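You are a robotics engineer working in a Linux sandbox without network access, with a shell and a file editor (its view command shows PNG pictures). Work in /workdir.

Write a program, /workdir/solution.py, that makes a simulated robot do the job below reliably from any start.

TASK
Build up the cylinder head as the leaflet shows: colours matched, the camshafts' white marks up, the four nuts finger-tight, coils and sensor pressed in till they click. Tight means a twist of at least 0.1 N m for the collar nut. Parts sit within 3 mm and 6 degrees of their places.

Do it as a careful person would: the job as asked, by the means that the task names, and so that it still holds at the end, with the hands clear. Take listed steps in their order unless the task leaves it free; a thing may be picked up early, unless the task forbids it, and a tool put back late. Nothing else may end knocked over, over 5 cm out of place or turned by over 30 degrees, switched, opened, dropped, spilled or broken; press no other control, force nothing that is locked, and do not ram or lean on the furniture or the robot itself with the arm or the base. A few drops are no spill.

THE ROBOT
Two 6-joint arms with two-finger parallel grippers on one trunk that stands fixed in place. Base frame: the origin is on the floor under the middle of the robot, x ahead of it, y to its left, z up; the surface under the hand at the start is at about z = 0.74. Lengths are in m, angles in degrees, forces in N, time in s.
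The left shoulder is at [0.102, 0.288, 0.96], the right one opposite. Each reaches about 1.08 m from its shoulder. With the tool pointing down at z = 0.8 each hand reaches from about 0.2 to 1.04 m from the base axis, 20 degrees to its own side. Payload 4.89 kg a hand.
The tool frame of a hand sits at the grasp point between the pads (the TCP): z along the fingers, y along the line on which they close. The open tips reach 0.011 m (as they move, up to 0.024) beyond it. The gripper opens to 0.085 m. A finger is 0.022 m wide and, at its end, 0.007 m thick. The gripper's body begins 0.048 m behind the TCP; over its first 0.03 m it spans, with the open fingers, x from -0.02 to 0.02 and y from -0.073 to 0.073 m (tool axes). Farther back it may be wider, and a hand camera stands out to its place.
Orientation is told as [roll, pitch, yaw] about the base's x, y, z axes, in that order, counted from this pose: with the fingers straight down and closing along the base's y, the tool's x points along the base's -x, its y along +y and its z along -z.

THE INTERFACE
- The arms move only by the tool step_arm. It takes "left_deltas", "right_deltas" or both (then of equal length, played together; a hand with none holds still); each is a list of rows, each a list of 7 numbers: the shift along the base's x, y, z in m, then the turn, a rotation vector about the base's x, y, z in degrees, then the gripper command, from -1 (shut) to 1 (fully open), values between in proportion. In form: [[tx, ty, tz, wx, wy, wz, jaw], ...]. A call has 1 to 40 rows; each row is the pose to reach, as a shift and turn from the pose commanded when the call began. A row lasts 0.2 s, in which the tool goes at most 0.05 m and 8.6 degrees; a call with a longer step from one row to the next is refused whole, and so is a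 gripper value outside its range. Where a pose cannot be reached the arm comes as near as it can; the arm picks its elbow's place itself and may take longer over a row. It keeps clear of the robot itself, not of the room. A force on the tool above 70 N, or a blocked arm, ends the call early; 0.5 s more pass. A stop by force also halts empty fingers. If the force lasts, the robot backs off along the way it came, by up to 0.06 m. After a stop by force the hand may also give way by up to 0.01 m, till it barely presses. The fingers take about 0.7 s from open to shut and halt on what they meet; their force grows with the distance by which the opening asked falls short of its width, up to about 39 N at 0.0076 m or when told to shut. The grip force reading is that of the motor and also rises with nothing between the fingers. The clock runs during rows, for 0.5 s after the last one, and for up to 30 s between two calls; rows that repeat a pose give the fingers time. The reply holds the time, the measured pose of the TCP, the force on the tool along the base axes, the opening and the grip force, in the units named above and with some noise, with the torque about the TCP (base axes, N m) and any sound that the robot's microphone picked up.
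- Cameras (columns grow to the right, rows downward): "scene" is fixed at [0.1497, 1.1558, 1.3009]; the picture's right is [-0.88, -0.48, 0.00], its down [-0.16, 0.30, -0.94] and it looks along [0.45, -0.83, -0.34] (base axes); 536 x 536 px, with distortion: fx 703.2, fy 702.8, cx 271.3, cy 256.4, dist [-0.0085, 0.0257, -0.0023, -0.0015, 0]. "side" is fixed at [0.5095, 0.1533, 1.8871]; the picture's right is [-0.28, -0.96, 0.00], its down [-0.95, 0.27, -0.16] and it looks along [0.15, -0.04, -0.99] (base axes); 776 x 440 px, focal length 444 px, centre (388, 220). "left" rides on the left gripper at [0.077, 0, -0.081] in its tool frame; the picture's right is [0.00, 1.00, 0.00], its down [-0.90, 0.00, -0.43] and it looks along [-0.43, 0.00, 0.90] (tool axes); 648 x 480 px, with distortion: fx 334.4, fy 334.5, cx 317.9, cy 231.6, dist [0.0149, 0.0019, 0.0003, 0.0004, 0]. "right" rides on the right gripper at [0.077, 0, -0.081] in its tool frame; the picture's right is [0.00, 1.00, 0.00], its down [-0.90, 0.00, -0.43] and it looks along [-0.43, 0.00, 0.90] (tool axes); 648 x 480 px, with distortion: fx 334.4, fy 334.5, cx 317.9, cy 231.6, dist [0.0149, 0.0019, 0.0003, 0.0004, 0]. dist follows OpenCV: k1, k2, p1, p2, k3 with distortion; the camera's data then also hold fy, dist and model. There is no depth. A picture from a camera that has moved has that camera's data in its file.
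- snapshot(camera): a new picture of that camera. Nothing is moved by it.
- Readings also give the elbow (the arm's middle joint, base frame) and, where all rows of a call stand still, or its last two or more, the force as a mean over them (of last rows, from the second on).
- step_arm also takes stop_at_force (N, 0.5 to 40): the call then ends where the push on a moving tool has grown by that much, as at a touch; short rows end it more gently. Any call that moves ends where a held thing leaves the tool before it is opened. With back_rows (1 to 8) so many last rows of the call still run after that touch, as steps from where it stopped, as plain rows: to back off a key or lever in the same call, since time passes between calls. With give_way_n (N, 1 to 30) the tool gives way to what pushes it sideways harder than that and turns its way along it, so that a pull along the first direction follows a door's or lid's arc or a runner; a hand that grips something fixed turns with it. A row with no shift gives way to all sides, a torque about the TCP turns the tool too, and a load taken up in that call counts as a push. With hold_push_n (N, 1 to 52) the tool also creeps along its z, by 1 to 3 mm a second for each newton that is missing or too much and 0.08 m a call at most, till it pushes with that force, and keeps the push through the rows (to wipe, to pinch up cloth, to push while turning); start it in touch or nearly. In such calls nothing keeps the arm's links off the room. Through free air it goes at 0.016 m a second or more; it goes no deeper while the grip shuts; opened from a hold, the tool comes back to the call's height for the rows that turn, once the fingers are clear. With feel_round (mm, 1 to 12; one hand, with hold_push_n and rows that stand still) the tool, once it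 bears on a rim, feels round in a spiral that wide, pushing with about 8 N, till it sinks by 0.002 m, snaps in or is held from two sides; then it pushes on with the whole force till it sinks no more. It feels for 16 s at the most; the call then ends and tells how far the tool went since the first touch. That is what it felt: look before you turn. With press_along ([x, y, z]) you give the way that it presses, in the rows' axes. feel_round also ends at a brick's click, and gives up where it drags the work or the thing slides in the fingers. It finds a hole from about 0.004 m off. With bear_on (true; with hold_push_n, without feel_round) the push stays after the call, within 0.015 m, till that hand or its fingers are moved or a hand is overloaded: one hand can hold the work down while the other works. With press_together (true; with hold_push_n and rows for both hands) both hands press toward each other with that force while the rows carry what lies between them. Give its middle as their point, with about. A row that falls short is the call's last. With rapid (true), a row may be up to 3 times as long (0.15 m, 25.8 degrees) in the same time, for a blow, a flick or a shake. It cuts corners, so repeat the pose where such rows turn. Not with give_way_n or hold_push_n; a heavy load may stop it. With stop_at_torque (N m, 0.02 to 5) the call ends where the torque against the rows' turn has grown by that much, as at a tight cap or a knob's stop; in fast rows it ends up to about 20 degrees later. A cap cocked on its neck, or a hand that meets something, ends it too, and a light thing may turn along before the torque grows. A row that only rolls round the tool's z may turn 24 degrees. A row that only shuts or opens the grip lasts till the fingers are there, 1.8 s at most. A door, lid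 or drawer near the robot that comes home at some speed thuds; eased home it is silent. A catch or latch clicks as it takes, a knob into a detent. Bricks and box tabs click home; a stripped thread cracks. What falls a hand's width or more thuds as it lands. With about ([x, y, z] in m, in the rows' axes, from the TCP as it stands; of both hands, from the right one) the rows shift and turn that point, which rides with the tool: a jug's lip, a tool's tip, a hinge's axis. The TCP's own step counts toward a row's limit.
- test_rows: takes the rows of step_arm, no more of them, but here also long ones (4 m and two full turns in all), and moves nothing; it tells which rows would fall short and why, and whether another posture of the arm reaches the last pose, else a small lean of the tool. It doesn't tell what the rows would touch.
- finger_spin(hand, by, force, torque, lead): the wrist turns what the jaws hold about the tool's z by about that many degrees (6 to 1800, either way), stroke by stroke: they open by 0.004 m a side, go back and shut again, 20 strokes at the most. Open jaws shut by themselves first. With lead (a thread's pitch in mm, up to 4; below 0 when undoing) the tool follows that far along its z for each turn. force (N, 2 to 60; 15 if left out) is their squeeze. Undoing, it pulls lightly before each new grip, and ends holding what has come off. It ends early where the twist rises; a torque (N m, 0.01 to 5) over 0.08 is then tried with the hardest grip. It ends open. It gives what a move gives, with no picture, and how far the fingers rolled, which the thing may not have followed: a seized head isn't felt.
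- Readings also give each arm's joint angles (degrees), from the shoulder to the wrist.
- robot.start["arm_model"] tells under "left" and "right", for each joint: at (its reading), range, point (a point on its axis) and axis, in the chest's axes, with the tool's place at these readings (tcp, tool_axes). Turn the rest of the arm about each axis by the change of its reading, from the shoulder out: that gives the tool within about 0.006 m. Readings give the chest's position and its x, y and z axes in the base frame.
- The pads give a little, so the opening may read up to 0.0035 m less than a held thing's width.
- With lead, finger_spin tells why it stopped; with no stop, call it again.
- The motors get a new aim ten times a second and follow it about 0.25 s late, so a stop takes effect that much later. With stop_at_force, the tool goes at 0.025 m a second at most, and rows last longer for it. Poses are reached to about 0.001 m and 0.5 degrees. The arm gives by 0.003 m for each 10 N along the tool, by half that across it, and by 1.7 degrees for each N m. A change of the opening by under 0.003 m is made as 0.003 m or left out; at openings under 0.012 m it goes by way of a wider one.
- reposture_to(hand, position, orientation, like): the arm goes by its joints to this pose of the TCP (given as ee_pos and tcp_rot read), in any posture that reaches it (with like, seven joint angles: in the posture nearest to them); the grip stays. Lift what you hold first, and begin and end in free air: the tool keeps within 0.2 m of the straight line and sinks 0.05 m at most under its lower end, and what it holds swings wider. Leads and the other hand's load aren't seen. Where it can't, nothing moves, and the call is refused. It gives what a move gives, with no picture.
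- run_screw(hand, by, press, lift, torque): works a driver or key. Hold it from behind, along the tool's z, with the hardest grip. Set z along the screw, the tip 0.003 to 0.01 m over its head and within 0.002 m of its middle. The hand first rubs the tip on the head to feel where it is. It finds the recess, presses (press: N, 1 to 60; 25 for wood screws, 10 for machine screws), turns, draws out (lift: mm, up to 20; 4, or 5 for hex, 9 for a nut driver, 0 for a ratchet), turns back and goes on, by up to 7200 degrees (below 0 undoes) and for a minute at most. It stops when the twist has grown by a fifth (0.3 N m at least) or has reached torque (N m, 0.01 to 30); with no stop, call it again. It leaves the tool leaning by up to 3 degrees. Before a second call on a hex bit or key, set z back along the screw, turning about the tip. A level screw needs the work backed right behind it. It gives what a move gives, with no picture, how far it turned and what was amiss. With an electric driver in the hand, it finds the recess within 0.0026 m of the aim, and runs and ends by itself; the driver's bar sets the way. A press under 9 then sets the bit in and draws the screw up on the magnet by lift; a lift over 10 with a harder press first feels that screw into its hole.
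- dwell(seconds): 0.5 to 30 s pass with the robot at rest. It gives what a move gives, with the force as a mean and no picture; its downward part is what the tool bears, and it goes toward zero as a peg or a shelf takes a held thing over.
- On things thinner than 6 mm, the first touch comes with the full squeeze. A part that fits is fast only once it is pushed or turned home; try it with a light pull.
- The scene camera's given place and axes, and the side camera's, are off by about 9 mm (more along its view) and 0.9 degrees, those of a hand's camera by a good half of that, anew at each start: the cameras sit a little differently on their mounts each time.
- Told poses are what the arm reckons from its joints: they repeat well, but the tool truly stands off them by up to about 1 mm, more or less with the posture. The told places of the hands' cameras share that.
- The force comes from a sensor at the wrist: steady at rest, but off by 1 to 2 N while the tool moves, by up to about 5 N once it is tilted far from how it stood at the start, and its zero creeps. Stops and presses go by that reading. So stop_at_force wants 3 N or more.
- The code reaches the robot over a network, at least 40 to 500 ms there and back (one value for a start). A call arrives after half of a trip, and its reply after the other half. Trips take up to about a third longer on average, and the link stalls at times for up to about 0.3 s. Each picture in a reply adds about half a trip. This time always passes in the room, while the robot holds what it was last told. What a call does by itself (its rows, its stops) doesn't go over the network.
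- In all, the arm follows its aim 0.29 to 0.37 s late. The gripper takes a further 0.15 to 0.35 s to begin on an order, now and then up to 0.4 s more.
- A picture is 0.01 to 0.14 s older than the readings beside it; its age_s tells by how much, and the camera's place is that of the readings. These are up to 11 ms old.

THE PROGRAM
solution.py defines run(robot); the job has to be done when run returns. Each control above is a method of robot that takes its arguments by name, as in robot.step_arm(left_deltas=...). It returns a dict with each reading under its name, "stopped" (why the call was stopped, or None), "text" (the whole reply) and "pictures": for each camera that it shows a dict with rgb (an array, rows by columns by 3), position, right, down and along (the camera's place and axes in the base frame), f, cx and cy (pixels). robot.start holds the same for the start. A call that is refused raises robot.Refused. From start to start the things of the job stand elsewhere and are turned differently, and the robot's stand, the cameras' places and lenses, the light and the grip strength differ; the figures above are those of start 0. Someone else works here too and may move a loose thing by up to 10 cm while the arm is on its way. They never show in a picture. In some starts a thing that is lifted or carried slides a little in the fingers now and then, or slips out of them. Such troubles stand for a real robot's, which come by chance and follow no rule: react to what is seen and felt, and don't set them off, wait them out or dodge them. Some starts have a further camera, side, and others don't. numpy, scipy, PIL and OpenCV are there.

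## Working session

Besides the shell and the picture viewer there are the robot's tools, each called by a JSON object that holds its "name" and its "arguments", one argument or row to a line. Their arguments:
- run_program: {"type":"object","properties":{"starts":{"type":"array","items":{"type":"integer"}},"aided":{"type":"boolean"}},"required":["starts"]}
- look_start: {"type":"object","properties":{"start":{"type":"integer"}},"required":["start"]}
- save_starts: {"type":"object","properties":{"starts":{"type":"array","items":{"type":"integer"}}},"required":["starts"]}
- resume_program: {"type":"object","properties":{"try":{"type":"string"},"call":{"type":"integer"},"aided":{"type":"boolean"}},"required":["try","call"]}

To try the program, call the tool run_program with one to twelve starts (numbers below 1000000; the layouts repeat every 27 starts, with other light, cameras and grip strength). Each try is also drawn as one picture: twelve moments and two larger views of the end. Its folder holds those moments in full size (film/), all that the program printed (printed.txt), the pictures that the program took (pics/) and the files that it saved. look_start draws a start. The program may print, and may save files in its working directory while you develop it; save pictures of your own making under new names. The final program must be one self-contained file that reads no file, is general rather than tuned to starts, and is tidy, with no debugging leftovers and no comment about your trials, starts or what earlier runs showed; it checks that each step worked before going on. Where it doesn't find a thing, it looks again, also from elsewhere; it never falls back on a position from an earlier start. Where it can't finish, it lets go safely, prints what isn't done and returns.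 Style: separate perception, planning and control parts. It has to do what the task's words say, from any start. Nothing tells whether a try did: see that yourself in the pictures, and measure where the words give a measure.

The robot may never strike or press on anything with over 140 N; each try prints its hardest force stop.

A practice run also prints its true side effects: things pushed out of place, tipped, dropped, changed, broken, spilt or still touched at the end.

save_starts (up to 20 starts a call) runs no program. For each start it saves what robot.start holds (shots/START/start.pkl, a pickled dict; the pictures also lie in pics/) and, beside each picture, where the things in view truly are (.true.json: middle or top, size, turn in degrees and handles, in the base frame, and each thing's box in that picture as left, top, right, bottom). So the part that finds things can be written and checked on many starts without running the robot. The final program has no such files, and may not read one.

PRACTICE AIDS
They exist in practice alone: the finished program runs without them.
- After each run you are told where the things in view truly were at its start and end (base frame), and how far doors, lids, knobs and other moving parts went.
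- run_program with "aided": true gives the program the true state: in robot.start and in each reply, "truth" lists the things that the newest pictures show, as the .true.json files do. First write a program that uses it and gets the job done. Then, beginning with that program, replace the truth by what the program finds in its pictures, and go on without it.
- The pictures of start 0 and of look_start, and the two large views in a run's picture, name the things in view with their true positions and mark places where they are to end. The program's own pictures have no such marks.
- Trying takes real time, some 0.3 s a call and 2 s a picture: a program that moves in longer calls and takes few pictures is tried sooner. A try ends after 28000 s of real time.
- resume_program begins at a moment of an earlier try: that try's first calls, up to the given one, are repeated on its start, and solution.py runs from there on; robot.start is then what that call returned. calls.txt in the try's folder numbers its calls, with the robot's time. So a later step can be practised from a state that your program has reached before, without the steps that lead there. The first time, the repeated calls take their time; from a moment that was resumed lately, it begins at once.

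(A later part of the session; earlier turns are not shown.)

```bash
cd /workdir && cat src/10_geometry.py src/15_solids.py src/17_outlines.py
```

```text
from functools import cached_property, lru_cache
from itertools import product

import cv2
import numpy as np
from scipy.ndimage import maximum_filter, minimum_filter, uniform_filter1d
from scipy.sparse import csr_matrix
from scipy.sparse.csgraph import dijkstra
from scipy.spatial.transform import Rotation

# ======================================================================================
# GEOMETRY: poses are 4 x 4 matrices, lengths are in m and angles in degrees
# ======================================================================================

MM = 0.001
EX, EY, EZ = np.eye(3)
TOOL_DOWN = np.diag([-1.0, 1.0, -1.0])


def unit(v):
    v = np.asarray(v, float)
    return v / np.maximum(np.linalg.norm(v, axis=-1, keepdims=True), 1e-12)


def dot(a, b):
    return np.sum(a * b, axis=-1)


def wrap(angle):
    return (angle + 180.0) % 360.0 - 180.0


def turn(axis, angle):
    """Rotation matrix (or matrices) about an axis."""
    return Rotation.from_rotvec(np.asarray(angle, float)[..., None] * unit(axis), degrees=True).as_matrix()


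def turn_vector(R):
    return Rotation.from_matrix(R).as_rotvec(degrees=True)


def swing(a, b):
    """The shortest rotation that takes direction a to direction b."""
    axis = np.cross(a, b)
    if np.linalg.norm(axis) < 1e-9:
        axis = np.cross(a, EX if abs(a[0]) < 0.9 else EY)
    return turn(axis, angle_between(a, b))


def angle_between(a, b):
    return np.degrees(np.arccos(np.clip(dot(unit(a), unit(b)), -1.0, 1.0)))


def signed_angle(a, b, axis):
    return np.degrees(np.arctan2(dot(np.cross(a, b), axis), dot(a, b) - dot(a, axis) * dot(b, axis)))


def heading(v):
    return np.degrees(np.arctan2(v[..., 1], v[..., 0]))


def pose(p=(0.0, 0.0, 0.0), R=np.eye(3)):
    p, R = np.asarray(p, float), np.asarray(R, float)
    T = np.zeros(np.broadcast_shapes(p.shape[:-1], R.shape[:-2]) + (4, 4))
    T[..., :3, :3], T[..., :3, 3], T[..., 3, 3] = R, p, 1.0
    return T


def inverse(T):
    R = np.swapaxes(T[..., :3, :3], -1, -2)
    return pose(-np.einsum("...ij,...j->...i", R, T[..., :3, 3]), R)


def place(T, points):
    """Points given in the frame T, told in the frame in which T is given."""
    points = np.asarray(points, float)
    if T.ndim == 2:
        return points @ T[:3, :3].T + T[:3, 3]
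    return points @ np.swapaxes(T[..., :3, :3], -1, -2) + T[..., None, :3, 3]


def shifted(T, shift):
    T = T.copy()
    T[..., :3, 3] += shift
    return T


def small_move(x):
    """Pose of a shift in mm and a rotation vector in degrees."""
    return pose(np.asarray(x[:3]) * MM, cv2.Rodrigues(np.radians(np.asarray(x[3:6], float)))[0])


def between(A, B, share):
    """The pose that lies this share of the way from A to B."""
    step = Rotation.from_rotvec(share * turn_vector(B[:3, :3] @ A[:3, :3].T), degrees=True).as_matrix()
    return pose(A[:3, 3] + share * (B[:3, 3] - A[:3, 3]), step @ A[:3, :3])


def apart(A, B):
    """Distance and angle between two poses."""
    return np.linalg.norm(A[:3, 3] - B[:3, 3]), np.linalg.norm(turn_vector(A[:3, :3] @ B[:3, :3].T))


class Solid:
    """A box or an upright cylinder in a frame of its own, with half sizes."""

    def __init__(self, frame, half, is_round):
        self.frame, self.half, self.is_round = frame, np.asarray(half, float), is_round
        self.radius = np.linalg.norm(self.half[1:] if is_round else self.half)

    @cached_property
    def bounds(self):
        extent = np.abs(self.frame[:3, :3]) @ self.half
        return np.array([self.frame[:3, 3] - extent, self.frame[:3, 3] + extent])

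    def moved(self, T):
        return Solid(T @ self.frame, self.half, self.is_round)

    def local(self, points):
        return (points - self.frame[:3, 3]) @ self.frame[:3, :3]

    def distance(self, points):
        """Signed distance of points from the surface."""
        q = np.abs(self.local(points))
        if self.is_round:
            q = np.stack([np.hypot(q[..., 0], q[..., 1]), q[..., 2]], -1) - self.half[1:]
        else:
            q = q - self.half
        return np.linalg.norm(np.maximum(q, 0.0), axis=-1) + np.minimum(q.max(-1), 0.0)

    def entry(self, eye, rays, grow=0.0):
        """How far along each ray from the eye the solid begins; infinite where it is missed."""
        o, half = self.local(eye), np.maximum(self.half + grow, 1e-6)
        d = rays @ self.frame[:3, :3]
        d = np.where(np.abs(d) < 1e-12, 1e-12, d)
        near, far = (-np.sign(d) * half - o) / d, (np.sign(d) * half - o) / d
        if self.is_round:
            a, b = dot(d[..., :2], d[..., :2]), d[..., :2] @ o[:2]
            square = b * b - a * (o[:2] @ o[:2] - half[0] ** 2)
            root = np.sqrt(np.maximum(square, 0.0))
            near = np.where(square > 0, np.maximum(near[..., 2], (-b - root) / a), np.inf)
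            far = np.minimum(far[..., 2], (-b + root) / a)
        else:
            near, far = near.max(-1), far.min(-1)
        return np.where((near < far) & (far > 0), near, np.inf)

    def corners(self, grow=0.0):
        """Points whose hull is the solid."""
        angles = np.radians(np.arange(0, 360, 22.5) if self.is_round else np.arange(45, 360, 90))
        ring = np.stack([np.cos(angles), np.sin(angles)], -1) * (1.0 if self.is_round else np.sqrt(2))
        return place(self.frame, np.array([(x, y, z) for x, y in ring for z in (-1, 1)]) * (self.half + grow))

    def skin(self, step):
        """Points spread over the surface."""
        def marks(half):
            return np.linspace(-half, half, int(np.ceil(2 * half / step)) + 1)
        if self.is_round:
            around = np.linspace(0, 2 * np.pi, max(8, int(2 * np.pi * self.half[0] / step)), endpoint=False)
            points = [(self.half[0] * np.cos(a), self.half[0] * np.sin(a), z) for a in around for z in marks(self.half[2])]
            points += [(0, 0, -self.half[2]), (0, 0, self.half[2])]
        else:
            points = np.stack(np.meshgrid(*map(marks, self.half)), -1).reshape(-1, 3)
            points = points[(np.abs(points) > self.half - 1e-9).any(1)]
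        return place(self.frame, points)


def box(x, y, z):
    """A box between limits in mm."""
    limits = np.array([x, y, z], float) * MM
    return Solid(pose(limits.mean(1)), np.abs(limits[:, 1] - limits[:, 0]) / 2, False)


def bar(a, b, half_x, half_y=None):
    """A cylinder, or with two half widths a box, from point a to point b, in mm."""
    a, b = np.array(a, float) * MM, np.array(b, float) * MM
    half = [half_x * MM, (half_y or half_x) * MM, np.linalg.norm(b - a) / 2]
    return Solid(pose((a + b) / 2, swing(EZ, unit(b - a))), half, half_y is None)


def rod(radius, z0, z1, x=0.0, y=0.0):
    """An upright cylinder, in mm."""
    return bar((x, y, z0), (x, y, z1), radius)


def moved(solids, T):
    return [solid.moved(T) for solid in solids]


def hidden(eye, points, solids, grow=0.0):
    """Which points the solids hide from the eye."""
    rays = points - eye
    result = np.zeros(points.shape[:-1], bool)
    if len(solids) and result.size:
        middle = rays.reshape(-1, 3).mean(0)
        centres = np.array([solid.frame[:3, 3] for solid in solids]) - eye
        share = (np.array([solid.radius for solid in solids]) + 2 * abs(grow)) / np.linalg.norm(centres, axis=1)
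        cones = np.where(share < 1, np.degrees(np.arcsin(np.minimum(share, 1))), 180)
        for i in np.flatnonzero(angle_between(centres, middle) - cones < angle_between(rays, middle).max()):
            result |= solids[i].entry(eye, rays, grow) < 1.0
    return result


class Relief:
    """The height of the solids' tops over a level grid between two corners."""

    def __init__(self, solids, low, high, cell, grow=0.0):
        self.low, self.cell = low[:2], cell
        self.heights = np.zeros(np.ceil((high - low)[:2] / cell).astype(int) + 1)
        for solid in solids:
            first, last = self.cells(solid.bounds + [[-grow - cell], [grow + cell]]).T
            x, y = np.meshgrid(np.arange(first[0], first[1] + 1), np.arange(last[0], last[1] + 1), indexing="ij")
            eye = solid.frame[:3, 3] * [1, 1, 0] + 500 * EZ
            rays = np.stack([self.low[0] + x * cell, self.low[1] + y * cell, 0 * x], -1) - eye
            self.heights[x, y] = np.maximum(self.heights[x, y], eye[2] * (1 - solid.entry(eye, rays, grow)))

    def cells(self, points):
        return np.clip(np.round((points[..., :2] - self.low) / self.cell), 0, np.array(self.heights.shape) - 1).astype(int)

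    def under(self, points):
        cells = self.cells(points)
        return self.heights[cells[..., 0], cells[..., 1]]

    def bearing(self, places, shape):
        """How high a shape, given as points, rests with its origin over each of these places."""
        shape = shape[np.argsort(shape[:, 2])]
        steps = np.round(shape[:, :2] / self.cell).astype(int)
        steps, lowest = np.unique(steps, axis=0, return_index=True)
        rim = np.abs(steps).max()
        padded = np.pad(self.heights, rim, mode="edge")
        strides = np.array([padded.shape[1], 1])
        cells, result = (self.cells(places) + rim) @ strides, np.full(places.shape[:-1], -np.inf)
        for step, height in zip(steps @ strides, shape[lowest, 2]):
            np.maximum(result, padded.take(cells + step) - height, out=result)
        return result


# Cues: the colour direction in which the inside of an outline differs from what lies outside.
ANY = np.zeros(3)
LIGHT = unit([1, 1, 1])
DARK = -LIGHT
RED = unit([2, -1, -1])
BLUE = unit([-1.2, -0.3, 1.5])
GREEN = unit([-1.2, 1.7, -0.5])
WOOD = unit([2.0, 0.7, 0.0])


class Ring:
    """A circle about an upright axis, in mm; with facing it shows only from that side."""

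    def __init__(self, radius, z, cue=ANY, x=0.0, y=0.0, count=24, facing=0, least=0.2):
        angles = np.linspace(0, 2 * np.pi, count, endpoint=False)
        self.outwards = np.stack([np.cos(angles), np.sin(angles), 0 * angles], -1)
        self.points = (np.array([x, y, z]) + radius * self.outwards) * MM
        self.cue, self.facing, self.least = cue, facing, least

    def seen_from(self, eye):
        keep = self.facing * unit(eye - self.points)[:, 2] > (self.least if self.facing else -1)
        return self.points[keep], np.cross(EZ, self.outwards[keep]), self.outwards[keep]


class Hoop(Ring):
    """The near half of a circle on a cylinder's side; its inside is the side away from outward (+1 or -1 in z)."""

    def __init__(self, radius, z, outward, cue=ANY, count=24):
        super().__init__(radius, z, cue, count=count)
        self.outward = outward * EZ

    def seen_from(self, eye):
        keep = dot(unit(eye - self.points), self.outwards) > 0.2
        return self.points[keep], np.cross(EZ, self.outwards[keep]), np.tile(self.outward, (keep.sum(), 1))


class Flanks:
    """The two silhouette lines of an upright cylinder, in mm."""

    def __init__(self, radius, z0, z1, cue=ANY, step=2.0):
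        self.radius, self.cue = radius * MM, cue
        self.levels = np.linspace(z0, z1, max(2, int(abs(z1 - z0) / step) + 1)) * MM

    def seen_from(self, eye):
        distance = np.hypot(eye[0], eye[1])
        if distance < 1.5 * self.radius:
            return np.zeros((3, 0, 3))
        angles = np.arctan2(eye[1], eye[0]) + np.array([-1, 1]) * np.arccos(self.radius / distance)
        outwards = np.repeat(np.stack([np.cos(angles), np.sin(angles), 0 * angles], -1), len(self.levels), 0)
        points = self.radius * outwards + np.outer(np.tile(self.levels, 2), EZ)
        return points, np.tile(EZ, (len(points), 1)), outwards


class Line:
    """A straight edge between two points, in mm."""

    def __init__(self, a, b, outward, cue=ANY, step=3.0):
        a, b = np.array(a, float), np.array(b, float)
        count = max(2, int(np.linalg.norm(b - a) / step))
        self.points = (a + np.outer((np.arange(count) + 0.5) / count, b - a)) * MM
        self.tangents, self.outwards, self.cue = np.tile(unit(b - a), (count, 1)), np.tile(unit(outward), (count, 1)), cue

    def seen_from(self, eye):
        return self.points, self.tangents, self.outwards


class Face:
    """Outlines that count only when the face with this normal is turned well towards the eye."""

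    def __init__(self, normal, outlines):
        self.normal, self.outlines, self.cue = normal, outlines, ANY

    def seen_from(self, eye):
        pieces = zip(*(outline.seen_from(eye) for outline in self.outlines))
        return [np.concatenate(column)[:None if unit(eye) @ self.normal > 0.6 else 0] for column in pieces]


def rectangle(x, y, z, cue=ANY, step=3.0):
    """The four edges of a level rectangle, in mm."""
    return ([Line((x[0], side, z), (x[1], side, z), way * EY, cue, step) for side, way in zip(y, (-1, 1))]
            + [Line((side, y[0], z), (side, y[1], z), way * EX, cue, min(step, 2.0)) for side, way in zip(x, (-1, 1))])


class Model:
    """A thing's shape in its own frame: solids that fill it and outlines that show in pictures."""

    def __init__(self, solids, outlines):
        self.solids, self.outlines = solids, outlines
```

```bash
cd /workdir && cat src/20_things.py src/22_parts.py src/24_seats.py
```

```text
# ======================================================================================
# THE THINGS: shapes in mm, each in a frame of its own
# ======================================================================================

# The head's frame lies in the middle of its deck, x towards the sprockets, y towards the inlet.
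DECK_HEIGHT = 66.0
WALL_TOP, BOSS_TOP, STUD_TOP = 22.5, 28.0, 52.0
ROW_Y = {"blue": 36.0, "red": -36.0}
BORE_X = (-62.0, 62.0, -28.0, 28.0)
WELL_X = (-45.0, 45.0)
WALL_X = (-90.0, 90.0)
STUD_Y = (60.0, -60.0)
LABEL_Y = 62.0
THREAD_PITCH = 1.25 * MM
CUE = {"blue": BLUE, "red": RED}
# The part of the bench that is searched and worked in, as limits along the head's x and y.
ZONE = np.array([(-560.0, 560.0), (-340.0, 440.0)])


def saddle_walls(foot, top, cue=ANY):
    """The two end walls of the head or of the cradle, with their slots for the camshafts."""
    solids, outlines = [], []
    for x in WALL_X:
        solids.append(box((x - 10, x + 10), (-73, 73), (foot, top - 9)))
        for y in ((-73.2, -45), (-27, 27), (45, 73.2)):
            solids.append(box((x - 10, x + 10), y, (top - 9, top)))
            outlines += rectangle((x - 9.9, x + 9.9), y, top, cue, 5.0)
    return solids, outlines


def head_model():
    solids, outlines = saddle_walls(0, WALL_TOP)
    solids += [box((-100, 100), (-73, 73), (-DECK_HEIGHT, -0.6)), box((-107, 107), (-82, 82), (-DECK_HEIGHT, -9)),
               box((-123, 123), (-62, 62), (-DECK_HEIGHT, 11 - DECK_HEIGHT)), rod(12.2, 0, BOSS_TOP)]
    solids += [bar((x, -89, -33), (x, 89, -33), 19) for x in WELL_X]
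    solids += [rod(4, WALL_TOP, STUD_TOP, x, y) for x in WALL_X for y in STUD_Y]
    for colour, radius in (("blue", 14.45), ("red", 13.05)):
        middle = np.sign(ROW_Y[colour]) * LABEL_Y
        outlines += [Ring(radius, -0.5, DARK, x, ROW_Y[colour], 20) for x in BORE_X]
        outlines += rectangle((-69.85, 69.85), (middle - 5.93, middle + 5.93), 0.5, CUE[colour], 3.5)
    outlines += [Ring(10.47, -0.5, DARK, x, count=20) for x in WELL_X]
    return Model(solids, outlines + [Ring(12.2, BOSS_TOP), Ring(8.05, BOSS_TOP - 0.2, DARK, count=16)])


HEAD = head_model()
DECK_SPOTS = np.array([(x, y, 0) for x in (-45, -8, 0, 8, 45) for y in (-50, -18, 18, 50)], float) * MM

FINGER_OPEN = 0.0853


def fingertip(opening):
    """How far the fingertips stand beyond the TCP at this opening."""
    return (np.sqrt(57.5 ** 2 - (opening / MM / 2 - 5.7) ** 2) - 33.0) * MM


def hand_solids(opening):
    """The hand in its tool frame: its fingertips, its linkages and its body."""
    half, tip = opening / MM / 2, fingertip(opening) / MM
    crank = np.arcsin(37 / 57.5) - np.arcsin((half - 5.7) / 57.5) - 0.117
    tips, links = [], []
    for side in (-1, 1):
        knuckle = (0, side * (30.6 + 31.7 * np.cos(crank)), -83.5 + 31.7 * np.sin(crank))
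        tips += [box((-11, 11), (side * half, side * (half + 7)), (tip - 37.5, tip)),
                 box((-8.5, 8.5), (side * (half + 7), side * (half + 13.3)), (tip - 37.5, tip - 6))]
        links += [box((-14, 14), (side * (half + 1), side * (half + 20)), (tip - 50, tip - 37.5)),
                  bar((0, side * (half + 25), tip - 44), knuckle, 15, 8),
                  bar((0, side * (half + 7.5), tip - 44), (0, side * 13, -77), 19, 6)]
    body = [box((-20, 20), (-26, 26), (-64, -48)), box((-20, 20), (-46, 46), (-102, -64)), rod(39, -200, -101),
            box((-57, -30), (-19, 19), (-122, -83)), bar((87, 0, -111), (76, 0, -87), 15, 16)]
    return tips, links, body


class Kind(Model):
    """A sort of loose thing.

    It is noticed by a blob of its tint, which lies about its mark. rests are the poses in which it may
    lie on a level top, the usual ones first, and spots tell which tints show where, to find its heading.
    """

    def __init__(self, name, count, solids, outlines, tint, mark, rests, spots=(), usual=1, sway=0.5, axis=EZ):
        super().__init__(solids, outlines)
        self.name, self.count, self.tint, self.mark = name, count, tint, np.array(mark) * MM
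        self.rests, self.usual, self.sway, self.axis = rests, usual, sway, axis
        self.spots = [(tint, np.array(points, float) * MM, weight) for tint, points, weight in spots]
        self.skin = np.concatenate([solid.skin(8 * MM) for solid in solids])
        self.middle = (self.skin.min(0) + self.skin.max(0)) / 2
        self.radius = np.linalg.norm(self.skin - self.middle, axis=1).max()

    def mistakable(self, T):
        """The poses in which the part fills about the same room as at T."""
        turns = turn(EY, [90, 180, 270] if self.axis is EY else [180])
        return T @ pose(self.middle) @ pose(R=turns) @ pose(-self.middle)

    def lies_as_usual(self, T):
        return any(abs(T[2, 2] - rest[2, 2]) < 0.3 for rest in self.rests[:self.usual])


def resting(height, pitch=90.0, axis=EY):
    """A pose on a level top, with the thing's z raised by pitch above the level and its x pointing up."""
    return pose(height * MM * EZ, turn(axis, pitch - 90))


def grid(xs, ys, zs):
    return np.stack(np.meshgrid(xs, ys, zs), -1).reshape(-1, 3)


def tappet(colour, radius, dot_radius):
    outlines = [Ring(radius - 0.3, 24), Ring(dot_radius, 24, CUE[colour], facing=1), Flanks(radius, 2, 22, step=3.0),
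                Ring(radius - 0.3, 0, facing=-1, least=-0.55)]
    return Kind(f"{colour} tappet", 4, [rod(radius, 0, 24)], outlines, colour, (0, 0, 24),
                [resting(0), resting(radius, 0), resting(24, -90)])


def camshaft(colour):
    solids = [rod(9.2, -15.2, 15.2), rod(8.3, -75, 75), rod(9.3, 79, 106.3), rod(9.3, -100.5, -79),
              rod(11.5, 75, 79), rod(11.5, -79, -75), rod(26.5, 106.3, 112.4)]
    outlines = [Flanks(9.2, -13, 13, CUE[colour]), Ring(9.3, -100.5, count=16)]
    outlines += [Ring(25, z, count=32) for z in (106.3, 112.4)]
    for way in (-1, 1):
        outlines += [Hoop(9.2, 15.2 * way, way, CUE[colour]), Hoop(11.5, 79 * way, way, count=16),
                     Flanks(9.3, 82 * way, 98 * way, step=3.0), Flanks(8.3, 37 * way, 53 * way, step=3.0)]
        for z in (28 * way, 62 * way):
            solids += [rod(12.5, z - 6, z + 6), rod(5.5, z - 6, z + 6, 10, 10 * way)]
            outlines += [Hoop(12.5, z + 6 * side, side, count=16) for side in (-1, 1)]
    shaft = grid([0], [0], [*range(-96, -18, 8), *range(20, 100, 8)])
    kind = Kind(f"{colour} camshaft", 1, solids, outlines, colour, (0, 0, 0),
                [resting(32.3, 0), resting(18, 4.6), resting(43, 0)],
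                [("grey", shaft, 1.0), ("grey", grid([0], [-20, -14, 14, 20], [109]), 0.3)], usual=3, sway=8.0)
    kind.marks = [Line((9.6, 2.6 * way, -14), (9.6, 2.6 * way, 14), -way * EY, CUE[colour], 1.5) for way in (-1, 1)]
    kind.marks += [Line((27.3, 2 * way, 106.3), (27.3, 2 * way, 112.4), way * EY, LIGHT, 1.0) for way in (-1, 1)]
    return kind


def bridge():
    def edge(x, z, stretches):
        return [Line((x, a, z), (x, b, z), (x, 0, z - 10), step=5.0) for a, b in stretches]

    top, feet = [(-68, 68)], [(-70, -48), (-24, 24), (48, 70)]
    outlines = [Ring(4.1, z, DARK, 0, y, 12, facing) for y in STUD_Y for z, facing in ((20, 1), (0, -1))]
    underside = [Line((-8, y, 0), (8, y, 0), EY) for y in (-71.3, -45.5, -26.5, 26.5, 45.5, 71.3)]
    for way in (-1, 1):
        x = 9.85 * way
        outlines += edge(x, 20, top) + [Line((-7, 71.3 * way, 20), (7, 71.3 * way, 20), way * EY)]
        underside += edge(x, 0, feet)
        arches = [[(x, y + 9.5 * np.cos(a), 9.5 * np.sin(a)) for a in np.linspace(0, np.pi, 5)] for y in ROW_Y.values()]
        side = [Line(a, b, EZ) for arch in arches for a, b in zip(arch, arch[1:])]
        outlines.append(Face(way * EX, side + edge(x, 0, feet)))
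    spots = [("hole", [(0, -60, 20)], 0.4), ("grey", grid([-5, 5], range(-48, 49, 12), [20]), 1.0),
             ("bench", grid([-22, 22], range(-48, 49, 24), [20]), 0.3)]
    return Kind("bridge", 2, [box((-10, 10), (-73, 73), (0, 20))], outlines + [Face(-EZ, underside)], "hole", (0, 60, 20),
                [resting(0), resting(10, 0), resting(20, -90)], spots, axis=EY)


def nut():
    corners = [7.7 * turn(EZ, angle) @ EX + 14 * EZ for angle in range(0, 361, 60)]
    outlines = [Line(a, b, (a + b) * [1, 1, 0], step=1.9) for a, b in zip(corners, corners[1:])]
    outlines += [Ring(3.9, 14, DARK, count=16, facing=1), Ring(3.9, 0, DARK, count=16, facing=-1), Ring(8.7, 1.0)]
    return Kind("nut", 4, [rod(6.7, 2, 14), rod(8.7, 0, 2)], outlines, "brass", (0, 0, 8),
                [resting(0), resting(8.6, -8), resting(14, -90)])


def sensor():
    outlines = [Flanks(7, 4, 12), Flanks(11.8, 21, 37, GREEN), Ring(11.8, 20), Ring(11.8, 38), Ring(6.5, 44, count=16),
                Ring(5.6, 0, count=16), Hoop(7.3, 12.5, -1, RED, 16), Hoop(7.3, 15.5, 1, RED, 16)]
    spots = [("bench", grid([0], [-3, 3], [3, 8, 13]), -1.0), ("green", grid([0], [-9, 9], [23, 29, 35]), 1.0)]
    return Kind("sensor", 1, [rod(7, 2, 20), rod(5.6, 0, 2), rod(11.8, 20, 38), rod(6.5, 38, 44)], outlines,
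                "green", (0, 0, 29), [resting(12, 0), resting(0), resting(44, -90)], spots, sway=1.5)


def coil():
    outlines = [Flanks(9.8, 3, 18, RED), Ring(9.8, 0), Hoop(9.8, 21, 1, RED), Flanks(9.75, 24, 72, step=3.0),
                Flanks(15, 79, 92, step=3.0), Ring(15, 76.5), Ring(15, 94), Ring(7.5, 101, count=16)]
    return Kind("coil", 2, [rod(9.8, 0, 76.5), rod(15, 76.5, 94), rod(7.5, 94, 101)], outlines, "red", (0, 0, 10.5),
                [resting(10, 3.5), resting(0), resting(101, -90)],
                [("grey", grid([0], [-5, 5], range(27, 92, 8)), 1.0)], sway=2.0)


def block():
    outlines = rectangle((-88, 88), (-28, 28), 32, WOOD, 4.0)
    outlines += [Ring(radius, 32, DARK, x, count=16) for x, radius in ((-62, 10.9), (0, 10.9), (62, 7.6))]
    around = [*grid(range(-80, 81, 32), [-46, 46], [32]), *grid([-106, 106], [-18, 0, 18], [32])]
    spots = [("wood", grid(range(-80, 81, 32), [-20, 20], [32]), 1.0), ("bench", around, 1.0)]
    return Kind("block", 1, [box((-88, 88), (-28, 28), (0, 32))], outlines, "wood", (0, 0, 32), [resting(0)], spots)


def cradle():
    solids, outlines = saddle_walls(0, 32, WOOD)
    outlines += rectangle((-78, 78), (-60, 60), 8, WOOD, 5.0)[:2]
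    inside = [*grid(WALL_X, [-64, -14, 0, 14, 64], [32]), *grid(range(-66, 67, 33), [-10, 10], [8])]
    around = [*grid(range(-50, 51, 25), [-76, 76], [8]), *grid([-122, 122], [-70, 0, 70], [32])]
    return Kind("cradle", 1, solids + [box((-80, 80), (-60, 60), (0, 8))], outlines, "wood", (0, 0, 20), [resting(0)],
                [("wood", inside, 1.0), ("bench", around, 1.0)])


def leaflet():
    lean = pose(R=turn(EX, 60))
    corners = place(lean, [(-215, 0, 0), (215, 0, 0), (215, 306, 0), (-215, 306, 0)])
    outlines = [Line(a, b, np.cross(b - a, lean[:3, 2]), LIGHT, 8.0) for a, b in zip(corners, np.roll(corners, -1, 0))]
    rim = [*grid(range(-200, 201, 40), [9], [0]), *grid([-206, 206], range(30, 300, 40), [0])]
    around = [*grid(range(-200, 201, 40), [-18], [0]), *grid([-230, 230], range(30, 300, 40), [0])]
    solids = moved([box((-215, 215), (0, 306), (-6, 0))], lean) + [box((-215, 215), (153, 300), (0, 262))]
    return Kind("leaflet", 1, solids, outlines, "white", (0, 0, 0), [resting(0)],
                [("white", place(lean, rim), 1.0), ("white", place(lean, around), -1.0)])


TAPPETS = {"blue": tappet("blue", 14.0, 8.0), "red": tappet("red", 12.5, 7.1)}
CAMSHAFTS = {colour: camshaft(colour) for colour in ROW_Y}
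BRIDGE, NUT, SENSOR, COIL = bridge(), nut(), sensor(), coil()
BLOCK, CRADLE, LEAFLET = block(), cradle(), leaflet()
PARTS = [*TAPPETS.values(), *CAMSHAFTS.values(), BRIDGE, NUT, SENSOR, COIL]


class Seat:
    """A part's place in the head. Until it is finished, the part may stand proud by so many mm."""

    def __init__(self, name, kind, x, y, z, R=np.eye(3), proud=0.0):
        self.name, self.kind, self.pose, self.proud = name, kind, pose(np.array([x, y, z]) * MM, R), proud * MM

    def holds(self, T):
        """Whether a part at this pose in the head's frame is in the seat; its turn about its own z is left aside."""
        off = place(T, self.kind.middle) - place(self.pose, self.kind.middle)
        askew = self.kind is BRIDGE and abs(T[1, 0]) > 0.06
        return (np.linalg.norm(off[:2]) < 2.5 * MM and -3 * MM < off[2] < self.proud + 2.5 * MM and not askew
                and angle_between(T[:3, 2], self.pose[:3, 2]) < (4 if self.kind.radius > 0.07 else 12))

    def pockets(self, kind):
        """The poses in which a part may have fallen into this seat while it is empty."""
        if kind is self.kind:
            return [T for rise in {0.0, self.proud} for top in [shifted(self.pose, rise * EZ)] for T in (top, *kind.mistakable(top))]
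        return [pose([*self.pose[:2, 3], -20 * MM])] if kind is SENSOR and self.kind is COIL else []


def assembly_stages():
    """The seats in the leaflet's order, in the stages after which the work is looked over."""
    tappets = [Seat(f"{colour} tappet {i + 1}", TAPPETS[colour], x, ROW_Y[colour], -15)
               for colour in ROW_Y for i, x in enumerate(BORE_X)]
    shafts = [Seat(f"{colour} camshaft", CAMSHAFTS[colour], 0, ROW_Y[colour], WALL_TOP, np.array([EZ, -EY, EX]).T) for colour in ROW_Y]
    bridges = [Seat(f"bridge {i + 1}", BRIDGE, x, 0, WALL_TOP) for i, x in enumerate(WALL_X)]
    nuts = [Seat(f"nut {i + 1}", NUT, x, y, WALL_TOP + 20, proud=7.7) for i, (x, y) in enumerate(product(WALL_X, STUD_Y))]
    sensor = [Seat("sensor", SENSOR, 0, 0, BOSS_TOP - 20, proud=1.1)]
    coils = [Seat(f"coil {i + 1}", COIL, x, 0, -29, proud=1.1) for i, x in enumerate(WELL_X)]
    return [tappets, shafts + bridges, nuts + sensor + coils]


STAGES = assembly_stages()
SEATS = [seat for stage in STAGES for seat in stage]
```

```bash
cd /workdir && cat src/30_vision.py src/32_tints.py src/34_head.py
```

```text
# ======================================================================================
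# PERCEPTION: pictures, and fitting the parts' outlines to them
# ======================================================================================

class View:
    """A picture with its camera model. The camera's frame has x right, y down and z ahead."""

    def __init__(self, picture, frame=None, gains=(1.0, 1.0, 1.0), screens=()):
        self.told = camera_frame(picture)
        self.frame = self.told if frame is None else frame
        self.focal = np.array([picture["f"], picture.get("fy", picture["f"])], float)
        self.centre = np.array([picture["cx"], picture["cy"]], float)
        self.dist = np.array(picture.get("dist", np.zeros(5)), float)
        self.raw = picture["rgb"]
        self.size = np.array(self.raw.shape[1::-1])
        self.screens = list(screens)
        self.balance(gains)

    def balance(self, gains):
        self.rgb = cv2.GaussianBlur(self.raw.astype(np.float32), (0, 0), 0.6) * np.float32(gains)

    def pixel_size(self, point):
        return max((point - self.eye) @ self.frame[:3, 2], 0.05) / self.focal[0]

    @property
    def eye(self):
        return self.frame[:3, 3]

    def project(self, points, frame=None):
        frame = self.frame if frame is None else frame
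        local = (points - frame[:3, 3]) @ frame[:3, :3]
        depth = np.maximum(local[..., 2], 1e-4)
        flat = local[..., :2] / depth[..., None]
        x, y = np.clip(flat[..., 0], -1.2, 1.2), np.clip(flat[..., 1], -1.2, 1.2)
        k1, k2, p1, p2, k3 = self.dist
        r2 = x * x + y * y
        radial = r2 * (k1 + r2 * (k2 + r2 * k3))
        bend = np.stack([x * radial + 2 * p1 * x * y + p2 * (r2 + 2 * x * x),
                         y * radial + p1 * (r2 + 2 * y * y) + 2 * p2 * x * y], -1)
        return (flat + bend) * self.focal + self.centre

    def cells(self, pixels):
        """The rows and columns of these pixels, kept within the picture."""
        return tuple(np.moveaxis(np.clip(pixels + 0.5, 0, self.size - 1).astype(int), -1, 0)[::-1])

    def rays(self, pixels):
        pixels = np.asarray(pixels, float)
        matrix = np.array([[self.focal[0], 0, self.centre[0]], [0, self.focal[1], self.centre[1]], [0, 0, 1]])
        flat = cv2.undistortPoints(pixels.reshape(-1, 1, 2), matrix, self.dist).reshape(pixels.shape)
        return unit(np.concatenate([flat, np.ones(flat.shape[:-1] + (1,))], -1) @ self.frame[:3, :3].T)

    def on_level(self, pixels, z):
        """Where the pixels' rays meet the level z."""
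        rays = self.rays(pixels)
        return self.eye + rays * ((z - self.eye[2]) / np.minimum(rays[..., 2:], -1e-3))

    def shows(self, points, others=(), border=4):
        """Which points lie in the picture and are not behind the fingers or the other solids."""
        pixels = self.project(points)
        inside = ((pixels > border) & (pixels < self.size - 1 - border)).all(-1)
        return (inside & ((points - self.eye) @ self.frame[:3, 2] > 0.02)
                & ~hidden(self.eye, points, self.screens, 1.0 * MM) & ~hidden(self.eye, points, others))

    def covered(self, solids, grow=0.0):
        """The mask of the pixels that these solids cover."""
        mask = np.zeros(self.size[::-1], np.uint8)
        for solid in solids:
            points = place(inverse(self.frame), solid.corners(grow))
            ahead, behind = points[points[:, 2] >= 0.03], points[points[:, 2] < 0.03]
            steps = behind[None] - ahead[:, None]
            cuts = ahead[:, None] + steps * (0.03 - ahead[:, None, 2:]) / steps[..., 2:]
            if len(ahead):
                pixels = self.project(place(self.frame, np.concatenate([ahead, cuts.reshape(-1, 3)])))
                cv2.fillConvexPoly(mask, cv2.convexHull(np.int32(np.round(pixels))), 1)
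        return mask > 0

    def sample(self, pixels, image=None):
        image = self.rgb if image is None else image
        flat = np.asarray(pixels, np.float32).reshape(-1, 2)
        padded = np.pad(flat, ((0, -len(flat) % 256 + 256), (0, 0))).reshape(-1, 256, 2)
        values = cv2.remap(image, padded, None, cv2.INTER_LINEAR, borderMode=cv2.BORDER_REPLICATE)
        return values.reshape((-1,) + image.shape[2:])[:len(flat)].reshape(pixels.shape[:-1] + image.shape[2:])


def camera_frame(picture):
    axes = np.array([picture["right"], picture["down"], picture["along"]], float).T
    return pose(picture["position"], Rotation.from_matrix(axes).as_matrix())


def outline_points(outlines, eye):
    """Points, tangents, outward directions and cues of a model's outlines, as seen from the eye."""
    pieces = [outline.seen_from(eye) for outline in outlines]
    cues = [np.tile(outline.cue, (len(piece[0]), 1)) for outline, piece in zip(outlines, pieces)]
    return [np.concatenate(column) for column in zip(*pieces)] + [np.concatenate(cues)]


def find_edges(view, points, tangents, outwards, cues, reach):
    """Searches across an outline for the edge it makes in the picture.

    A cue is the colour direction in which the inside of the outline exceeds the outside, or zero
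    for an edge of any kind. Gives the edge pixels, the outline's normals and the edges' contrast.
    """
    pixels = view.project(points)
    along = unit(view.project(points + 1e-4 * tangents) - pixels)
    normals = np.stack([-along[:, 1], along[:, 0]], -1)
    normals *= np.where(dot(normals, view.project(points + 1e-4 * outwards) - pixels) < 0, -1.0, 1.0)[:, None]
    steps = np.arange(-np.ceil(2 * reach) - 3, np.ceil(2 * reach) + 4) / 2
    lines = pixels[:, None] + steps[:, None] * normals[:, None]
    colours = sum(view.sample(lines + side * along[:, None]) for side in (-1.2, 0.0, 1.2)) / 3
    colours = np.sqrt(np.maximum(colours, 0.0) + 10.0)
    drop, steps = colours[:, :-4] - colours[:, 4:], steps[2:-2]
    contrast = np.where(cues.any(1)[:, None], dot(drop, cues[:, None]), np.linalg.norm(drop, axis=-1))
    left, middle, right = contrast[:, :-2], contrast[:, 1:-1], contrast[:, 2:]
    peaks = np.where((middle >= left) & (middle > right), np.maximum(middle, 0.0), 0.0)
    best = np.argmax(np.sqrt(peaks) * np.exp(-0.5 * (steps[1:-1] / max(reach, 1.0)) ** 2), axis=1)
    left, middle, right, peak = (values[np.arange(len(points)), best] for values in (left, middle, right, peaks))
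    offset = steps[1:-1][best] + 0.25 * np.clip((right - left) / np.maximum(2 * middle - left - right, 1e-6), -1, 1)
    return pixels + offset[:, None] * normals, normals, peak


class Match:
    """The edges that one view shows of a model at about the pose T."""

    def __init__(self, view, model, T, reach, others=()):
        eye = place(inverse(T), view.eye)
        points, tangents, outwards, cues = outline_points(model.outlines, eye)
        seen = view.shows(place(T, points), others) & ~hidden(eye, points, model.solids, -0.3 * MM)
        self.view, self.points, R = view, points[seen], T[:3, :3]
        self.edges, self.normals, contrast = find_edges(
            view, place(T, self.points), tangents[seen] @ R.T, outwards[seen] @ R.T, cues[seen], reach)
        self.weights = np.clip((contrast - 0.15) / 0.6, 0.0, 1.0)

    def errors(self, T, frame=None):
        return dot(self.view.project(place(T, self.points), frame) - self.edges, self.normals)

    def agreement(self, T, frame=None, within=0.8):
        return np.sum(self.weights * (np.abs(self.errors(T, frame)) < within))


def robust_solve(errors_of, weights, spread, x, scale, rounds=3):
    """Gauss-Newton steps on pixel errors with outliers; spread is each unknown's prior about zero."""
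    prior = np.diag(1.0 / np.asarray(spread, float) ** 2)
    for _ in range(rounds):
        errors = errors_of(x)
        slopes = np.stack([errors_of(x + 0.01 * e) - errors for e in np.eye(len(x))], -1) / 0.01
        trust = weights / (1 + (errors / scale) ** 2) ** 2 / max(scale, 0.7) ** 2
        normal = slopes.T @ (slopes * trust[:, None]) + prior
        x = x - np.linalg.solve(normal, slopes.T @ (trust * errors) + prior @ x)
    return x, np.sqrt(np.diag(np.linalg.inv(normal)))


class Fit:
    """A model's pose, fitted to views. pose_of gives the pose for a vector of unknowns in mm and degrees."""

    def __init__(self, views, model, pose_of, spread, reaches=(5, 3, 2), others=()):
        self.x = np.zeros(len(spread))
        for reach in reaches:
            matches = [Match(view, model, pose_of(self.x), reach, others) for view in views]

            def errors_of(x):
                T = pose_of(x)
                return np.concatenate([match.errors(T) for match in matches])

            weights = np.concatenate([match.weights for match in matches])
            self.x, self.doubt = robust_solve(errors_of, weights, spread, self.x, 0.45 * reach)
        self.pose = pose_of(self.x)
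        self.count = len(weights)
        self.support = sum(match.agreement(self.pose) for match in matches)
        self.quality = self.support / max(self.count, 10)
        self.merit = self.support - 0.25 * self.count


def hue_and_saturation(rgb):
    hsv = cv2.cvtColor(np.asarray(rgb, np.float32).reshape(-1, 1, 3), cv2.COLOR_RGB2HSV).reshape(rgb.shape)
    return hsv[..., 0], hsv[..., 1] * hsv[..., 2] / (hsv[..., 2] + 12.0)


def disc(diameter):
    size = 2 * int(diameter / 2) + 1
    return cv2.getStructuringElement(cv2.MORPH_ELLIPSE, (size, size))


def tint_masks(rgb, pixel_size):
    """Which pixels have each of the tints by which things are noticed."""
    hue, saturation = hue_and_saturation(cv2.GaussianBlur(rgb, (0, 0), 0.7))
    value = rgb.max(-1)

    def near(middle, width, least):
        return (np.abs(wrap(hue - middle)) < width) & (saturation > least)

    bench = near(160, 32, 0.065) & (saturation < 0.34)
    around = cv2.morphologyEx(value, cv2.MORPH_CLOSE, disc(min(13 * MM / pixel_size, 41)))
    return {"red": near(354, 21, 0.17), "blue": near(220, 20, 0.22), "green": near(135, 24, 0.36),
            "brass": near(50, 10, 0.3), "wood": near(35, 22, 0.06), "grey": ~bench & (saturation < 0.2),
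            "white": (saturation < 0.16) & (value > 0.66 * np.percentile(value, 99)) & ~bench,
            "hole": value < 0.68 * around, "bench": bench}


def blobs(mask, least=6):
    """The pixel lists of a mask's connected regions."""
    count, labels, stats, _ = cv2.connectedComponentsWithStats(mask.astype(np.uint8))
    found = []
    for label in np.flatnonzero(stats[1:, 4] >= least) + 1:
        left, top, width, height = stats[label, :4]
        rows, columns = np.nonzero(labels[top:top + height, left:left + width] == label)
        found.append(np.stack([columns + left, rows + top], -1).astype(float))
    return found


def label_strips(view, hue, level):
    """Middle, direction and length of each strip of this hue that may be one of the head's labels."""
    hues, saturation = hue_and_saturation(view.rgb)
    mask = (np.abs(wrap(hues - hue)) < 22) & (saturation > 0.38)
    pieces = [view.on_level(pixels, level)[:, :2] for pixels in blobs(mask, 12)]
    joined = [np.vstack([a, b]) for i, a in enumerate(pieces) for b in pieces[:i]
              if np.linalg.norm(a.mean(0) - b.mean(0)) < 0.12]
    strips = []
    for points in pieces + joined:
        middle, (length, width), angle = cv2.minAreaRect(np.float32(points / MM))
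        if length < width:
            length, width, angle = width, length, angle + 90
        if 110 < length < 175 and width < 24:
            strips.append((np.r_[middle, level / MM] * MM, angle, length))
    return strips


def level_moves(T):
    """The poses that lie shifted from T and turned about the vertical."""
    return lambda x: pose(T[:3, 3] + x[:3] * MM, turn(EZ, x[3]) @ T[:3, :3])


def find_head(view, level):
    """The head's pose from its blue and red labels, or None. level is about the deck's height."""
    fits = []
    for blue, blue_angle, _ in label_strips(view, 222, level):
        for red, red_angle, _ in label_strips(view, 358, level):
            scale = 2 * LABEL_Y * MM / np.linalg.norm(blue - red)
            yaw = heading(blue - red) - 90
            if 0.8 < scale < 1.25 and all(abs(wrap(2 * (angle - yaw))) < 24 for angle in (blue_angle, red_angle)):
                guess = pose(view.eye + scale * ((blue + red) / 2 - view.eye), turn(EZ, yaw))
                fits.append(Fit([view], HEAD, level_moves(guess), (10, 10, 10, 5), (5, 4, 3, 2)))
    return max((fit for fit in fits if fit.quality > 0.3), key=lambda fit: fit.support, default=None)


def white_balance(views, head):
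    """The colour gains under which the head's deck looks grey."""
    spots = place(head, DECK_SPOTS)
    colours = np.concatenate([view.sample(view.project(spots), view.raw)[view.shows(spots, moved(HEAD.solids, head))]
                              for view in views]).astype(float)
    colours = colours[(colours.max(1) < 245) & (colours.min(1) > 30)]
    if len(colours) < 5:
        return np.ones(3)
    return np.median(colours.mean(1, keepdims=True) / colours, axis=0)


def calibrate(views, mount, head):
    """The camera's true place on the hand and the head's pose, from views of the head out of many directions."""
    seen = []
    for view in views:
        start = find_head(view, head[2, 3])
        start = start.pose if start else head
        fit = Fit([view], HEAD, lambda x: start @ small_move(x), (8, 8, 8, 2, 2, 2), (5, 3, 2))
        if fit.quality > 0.45 and fit.support > 120:
            seen.append(Match(view, HEAD, fit.pose, 2))
    if len(seen) < 4:
        return None
    head_of = level_moves(head)

    def errors_of(x):
        return np.concatenate([match.errors(head_of(x[6:]), match.view.tool @ mount @ small_move(x)) for match in seen])

    x, weights = np.zeros(10), np.concatenate([match.weights for match in seen])
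    for scale in (30.0, 4.0, 1.5, 0.9):
        x, _ = robust_solve(errors_of, weights, (8, 8, 8, 1, 1, 1, 20, 20, 20, 5), x, scale, 2)
    if np.median(np.abs(errors_of(x))) > 0.6:
        return None
    return mount @ small_move(x), head_of(x[6:])
```

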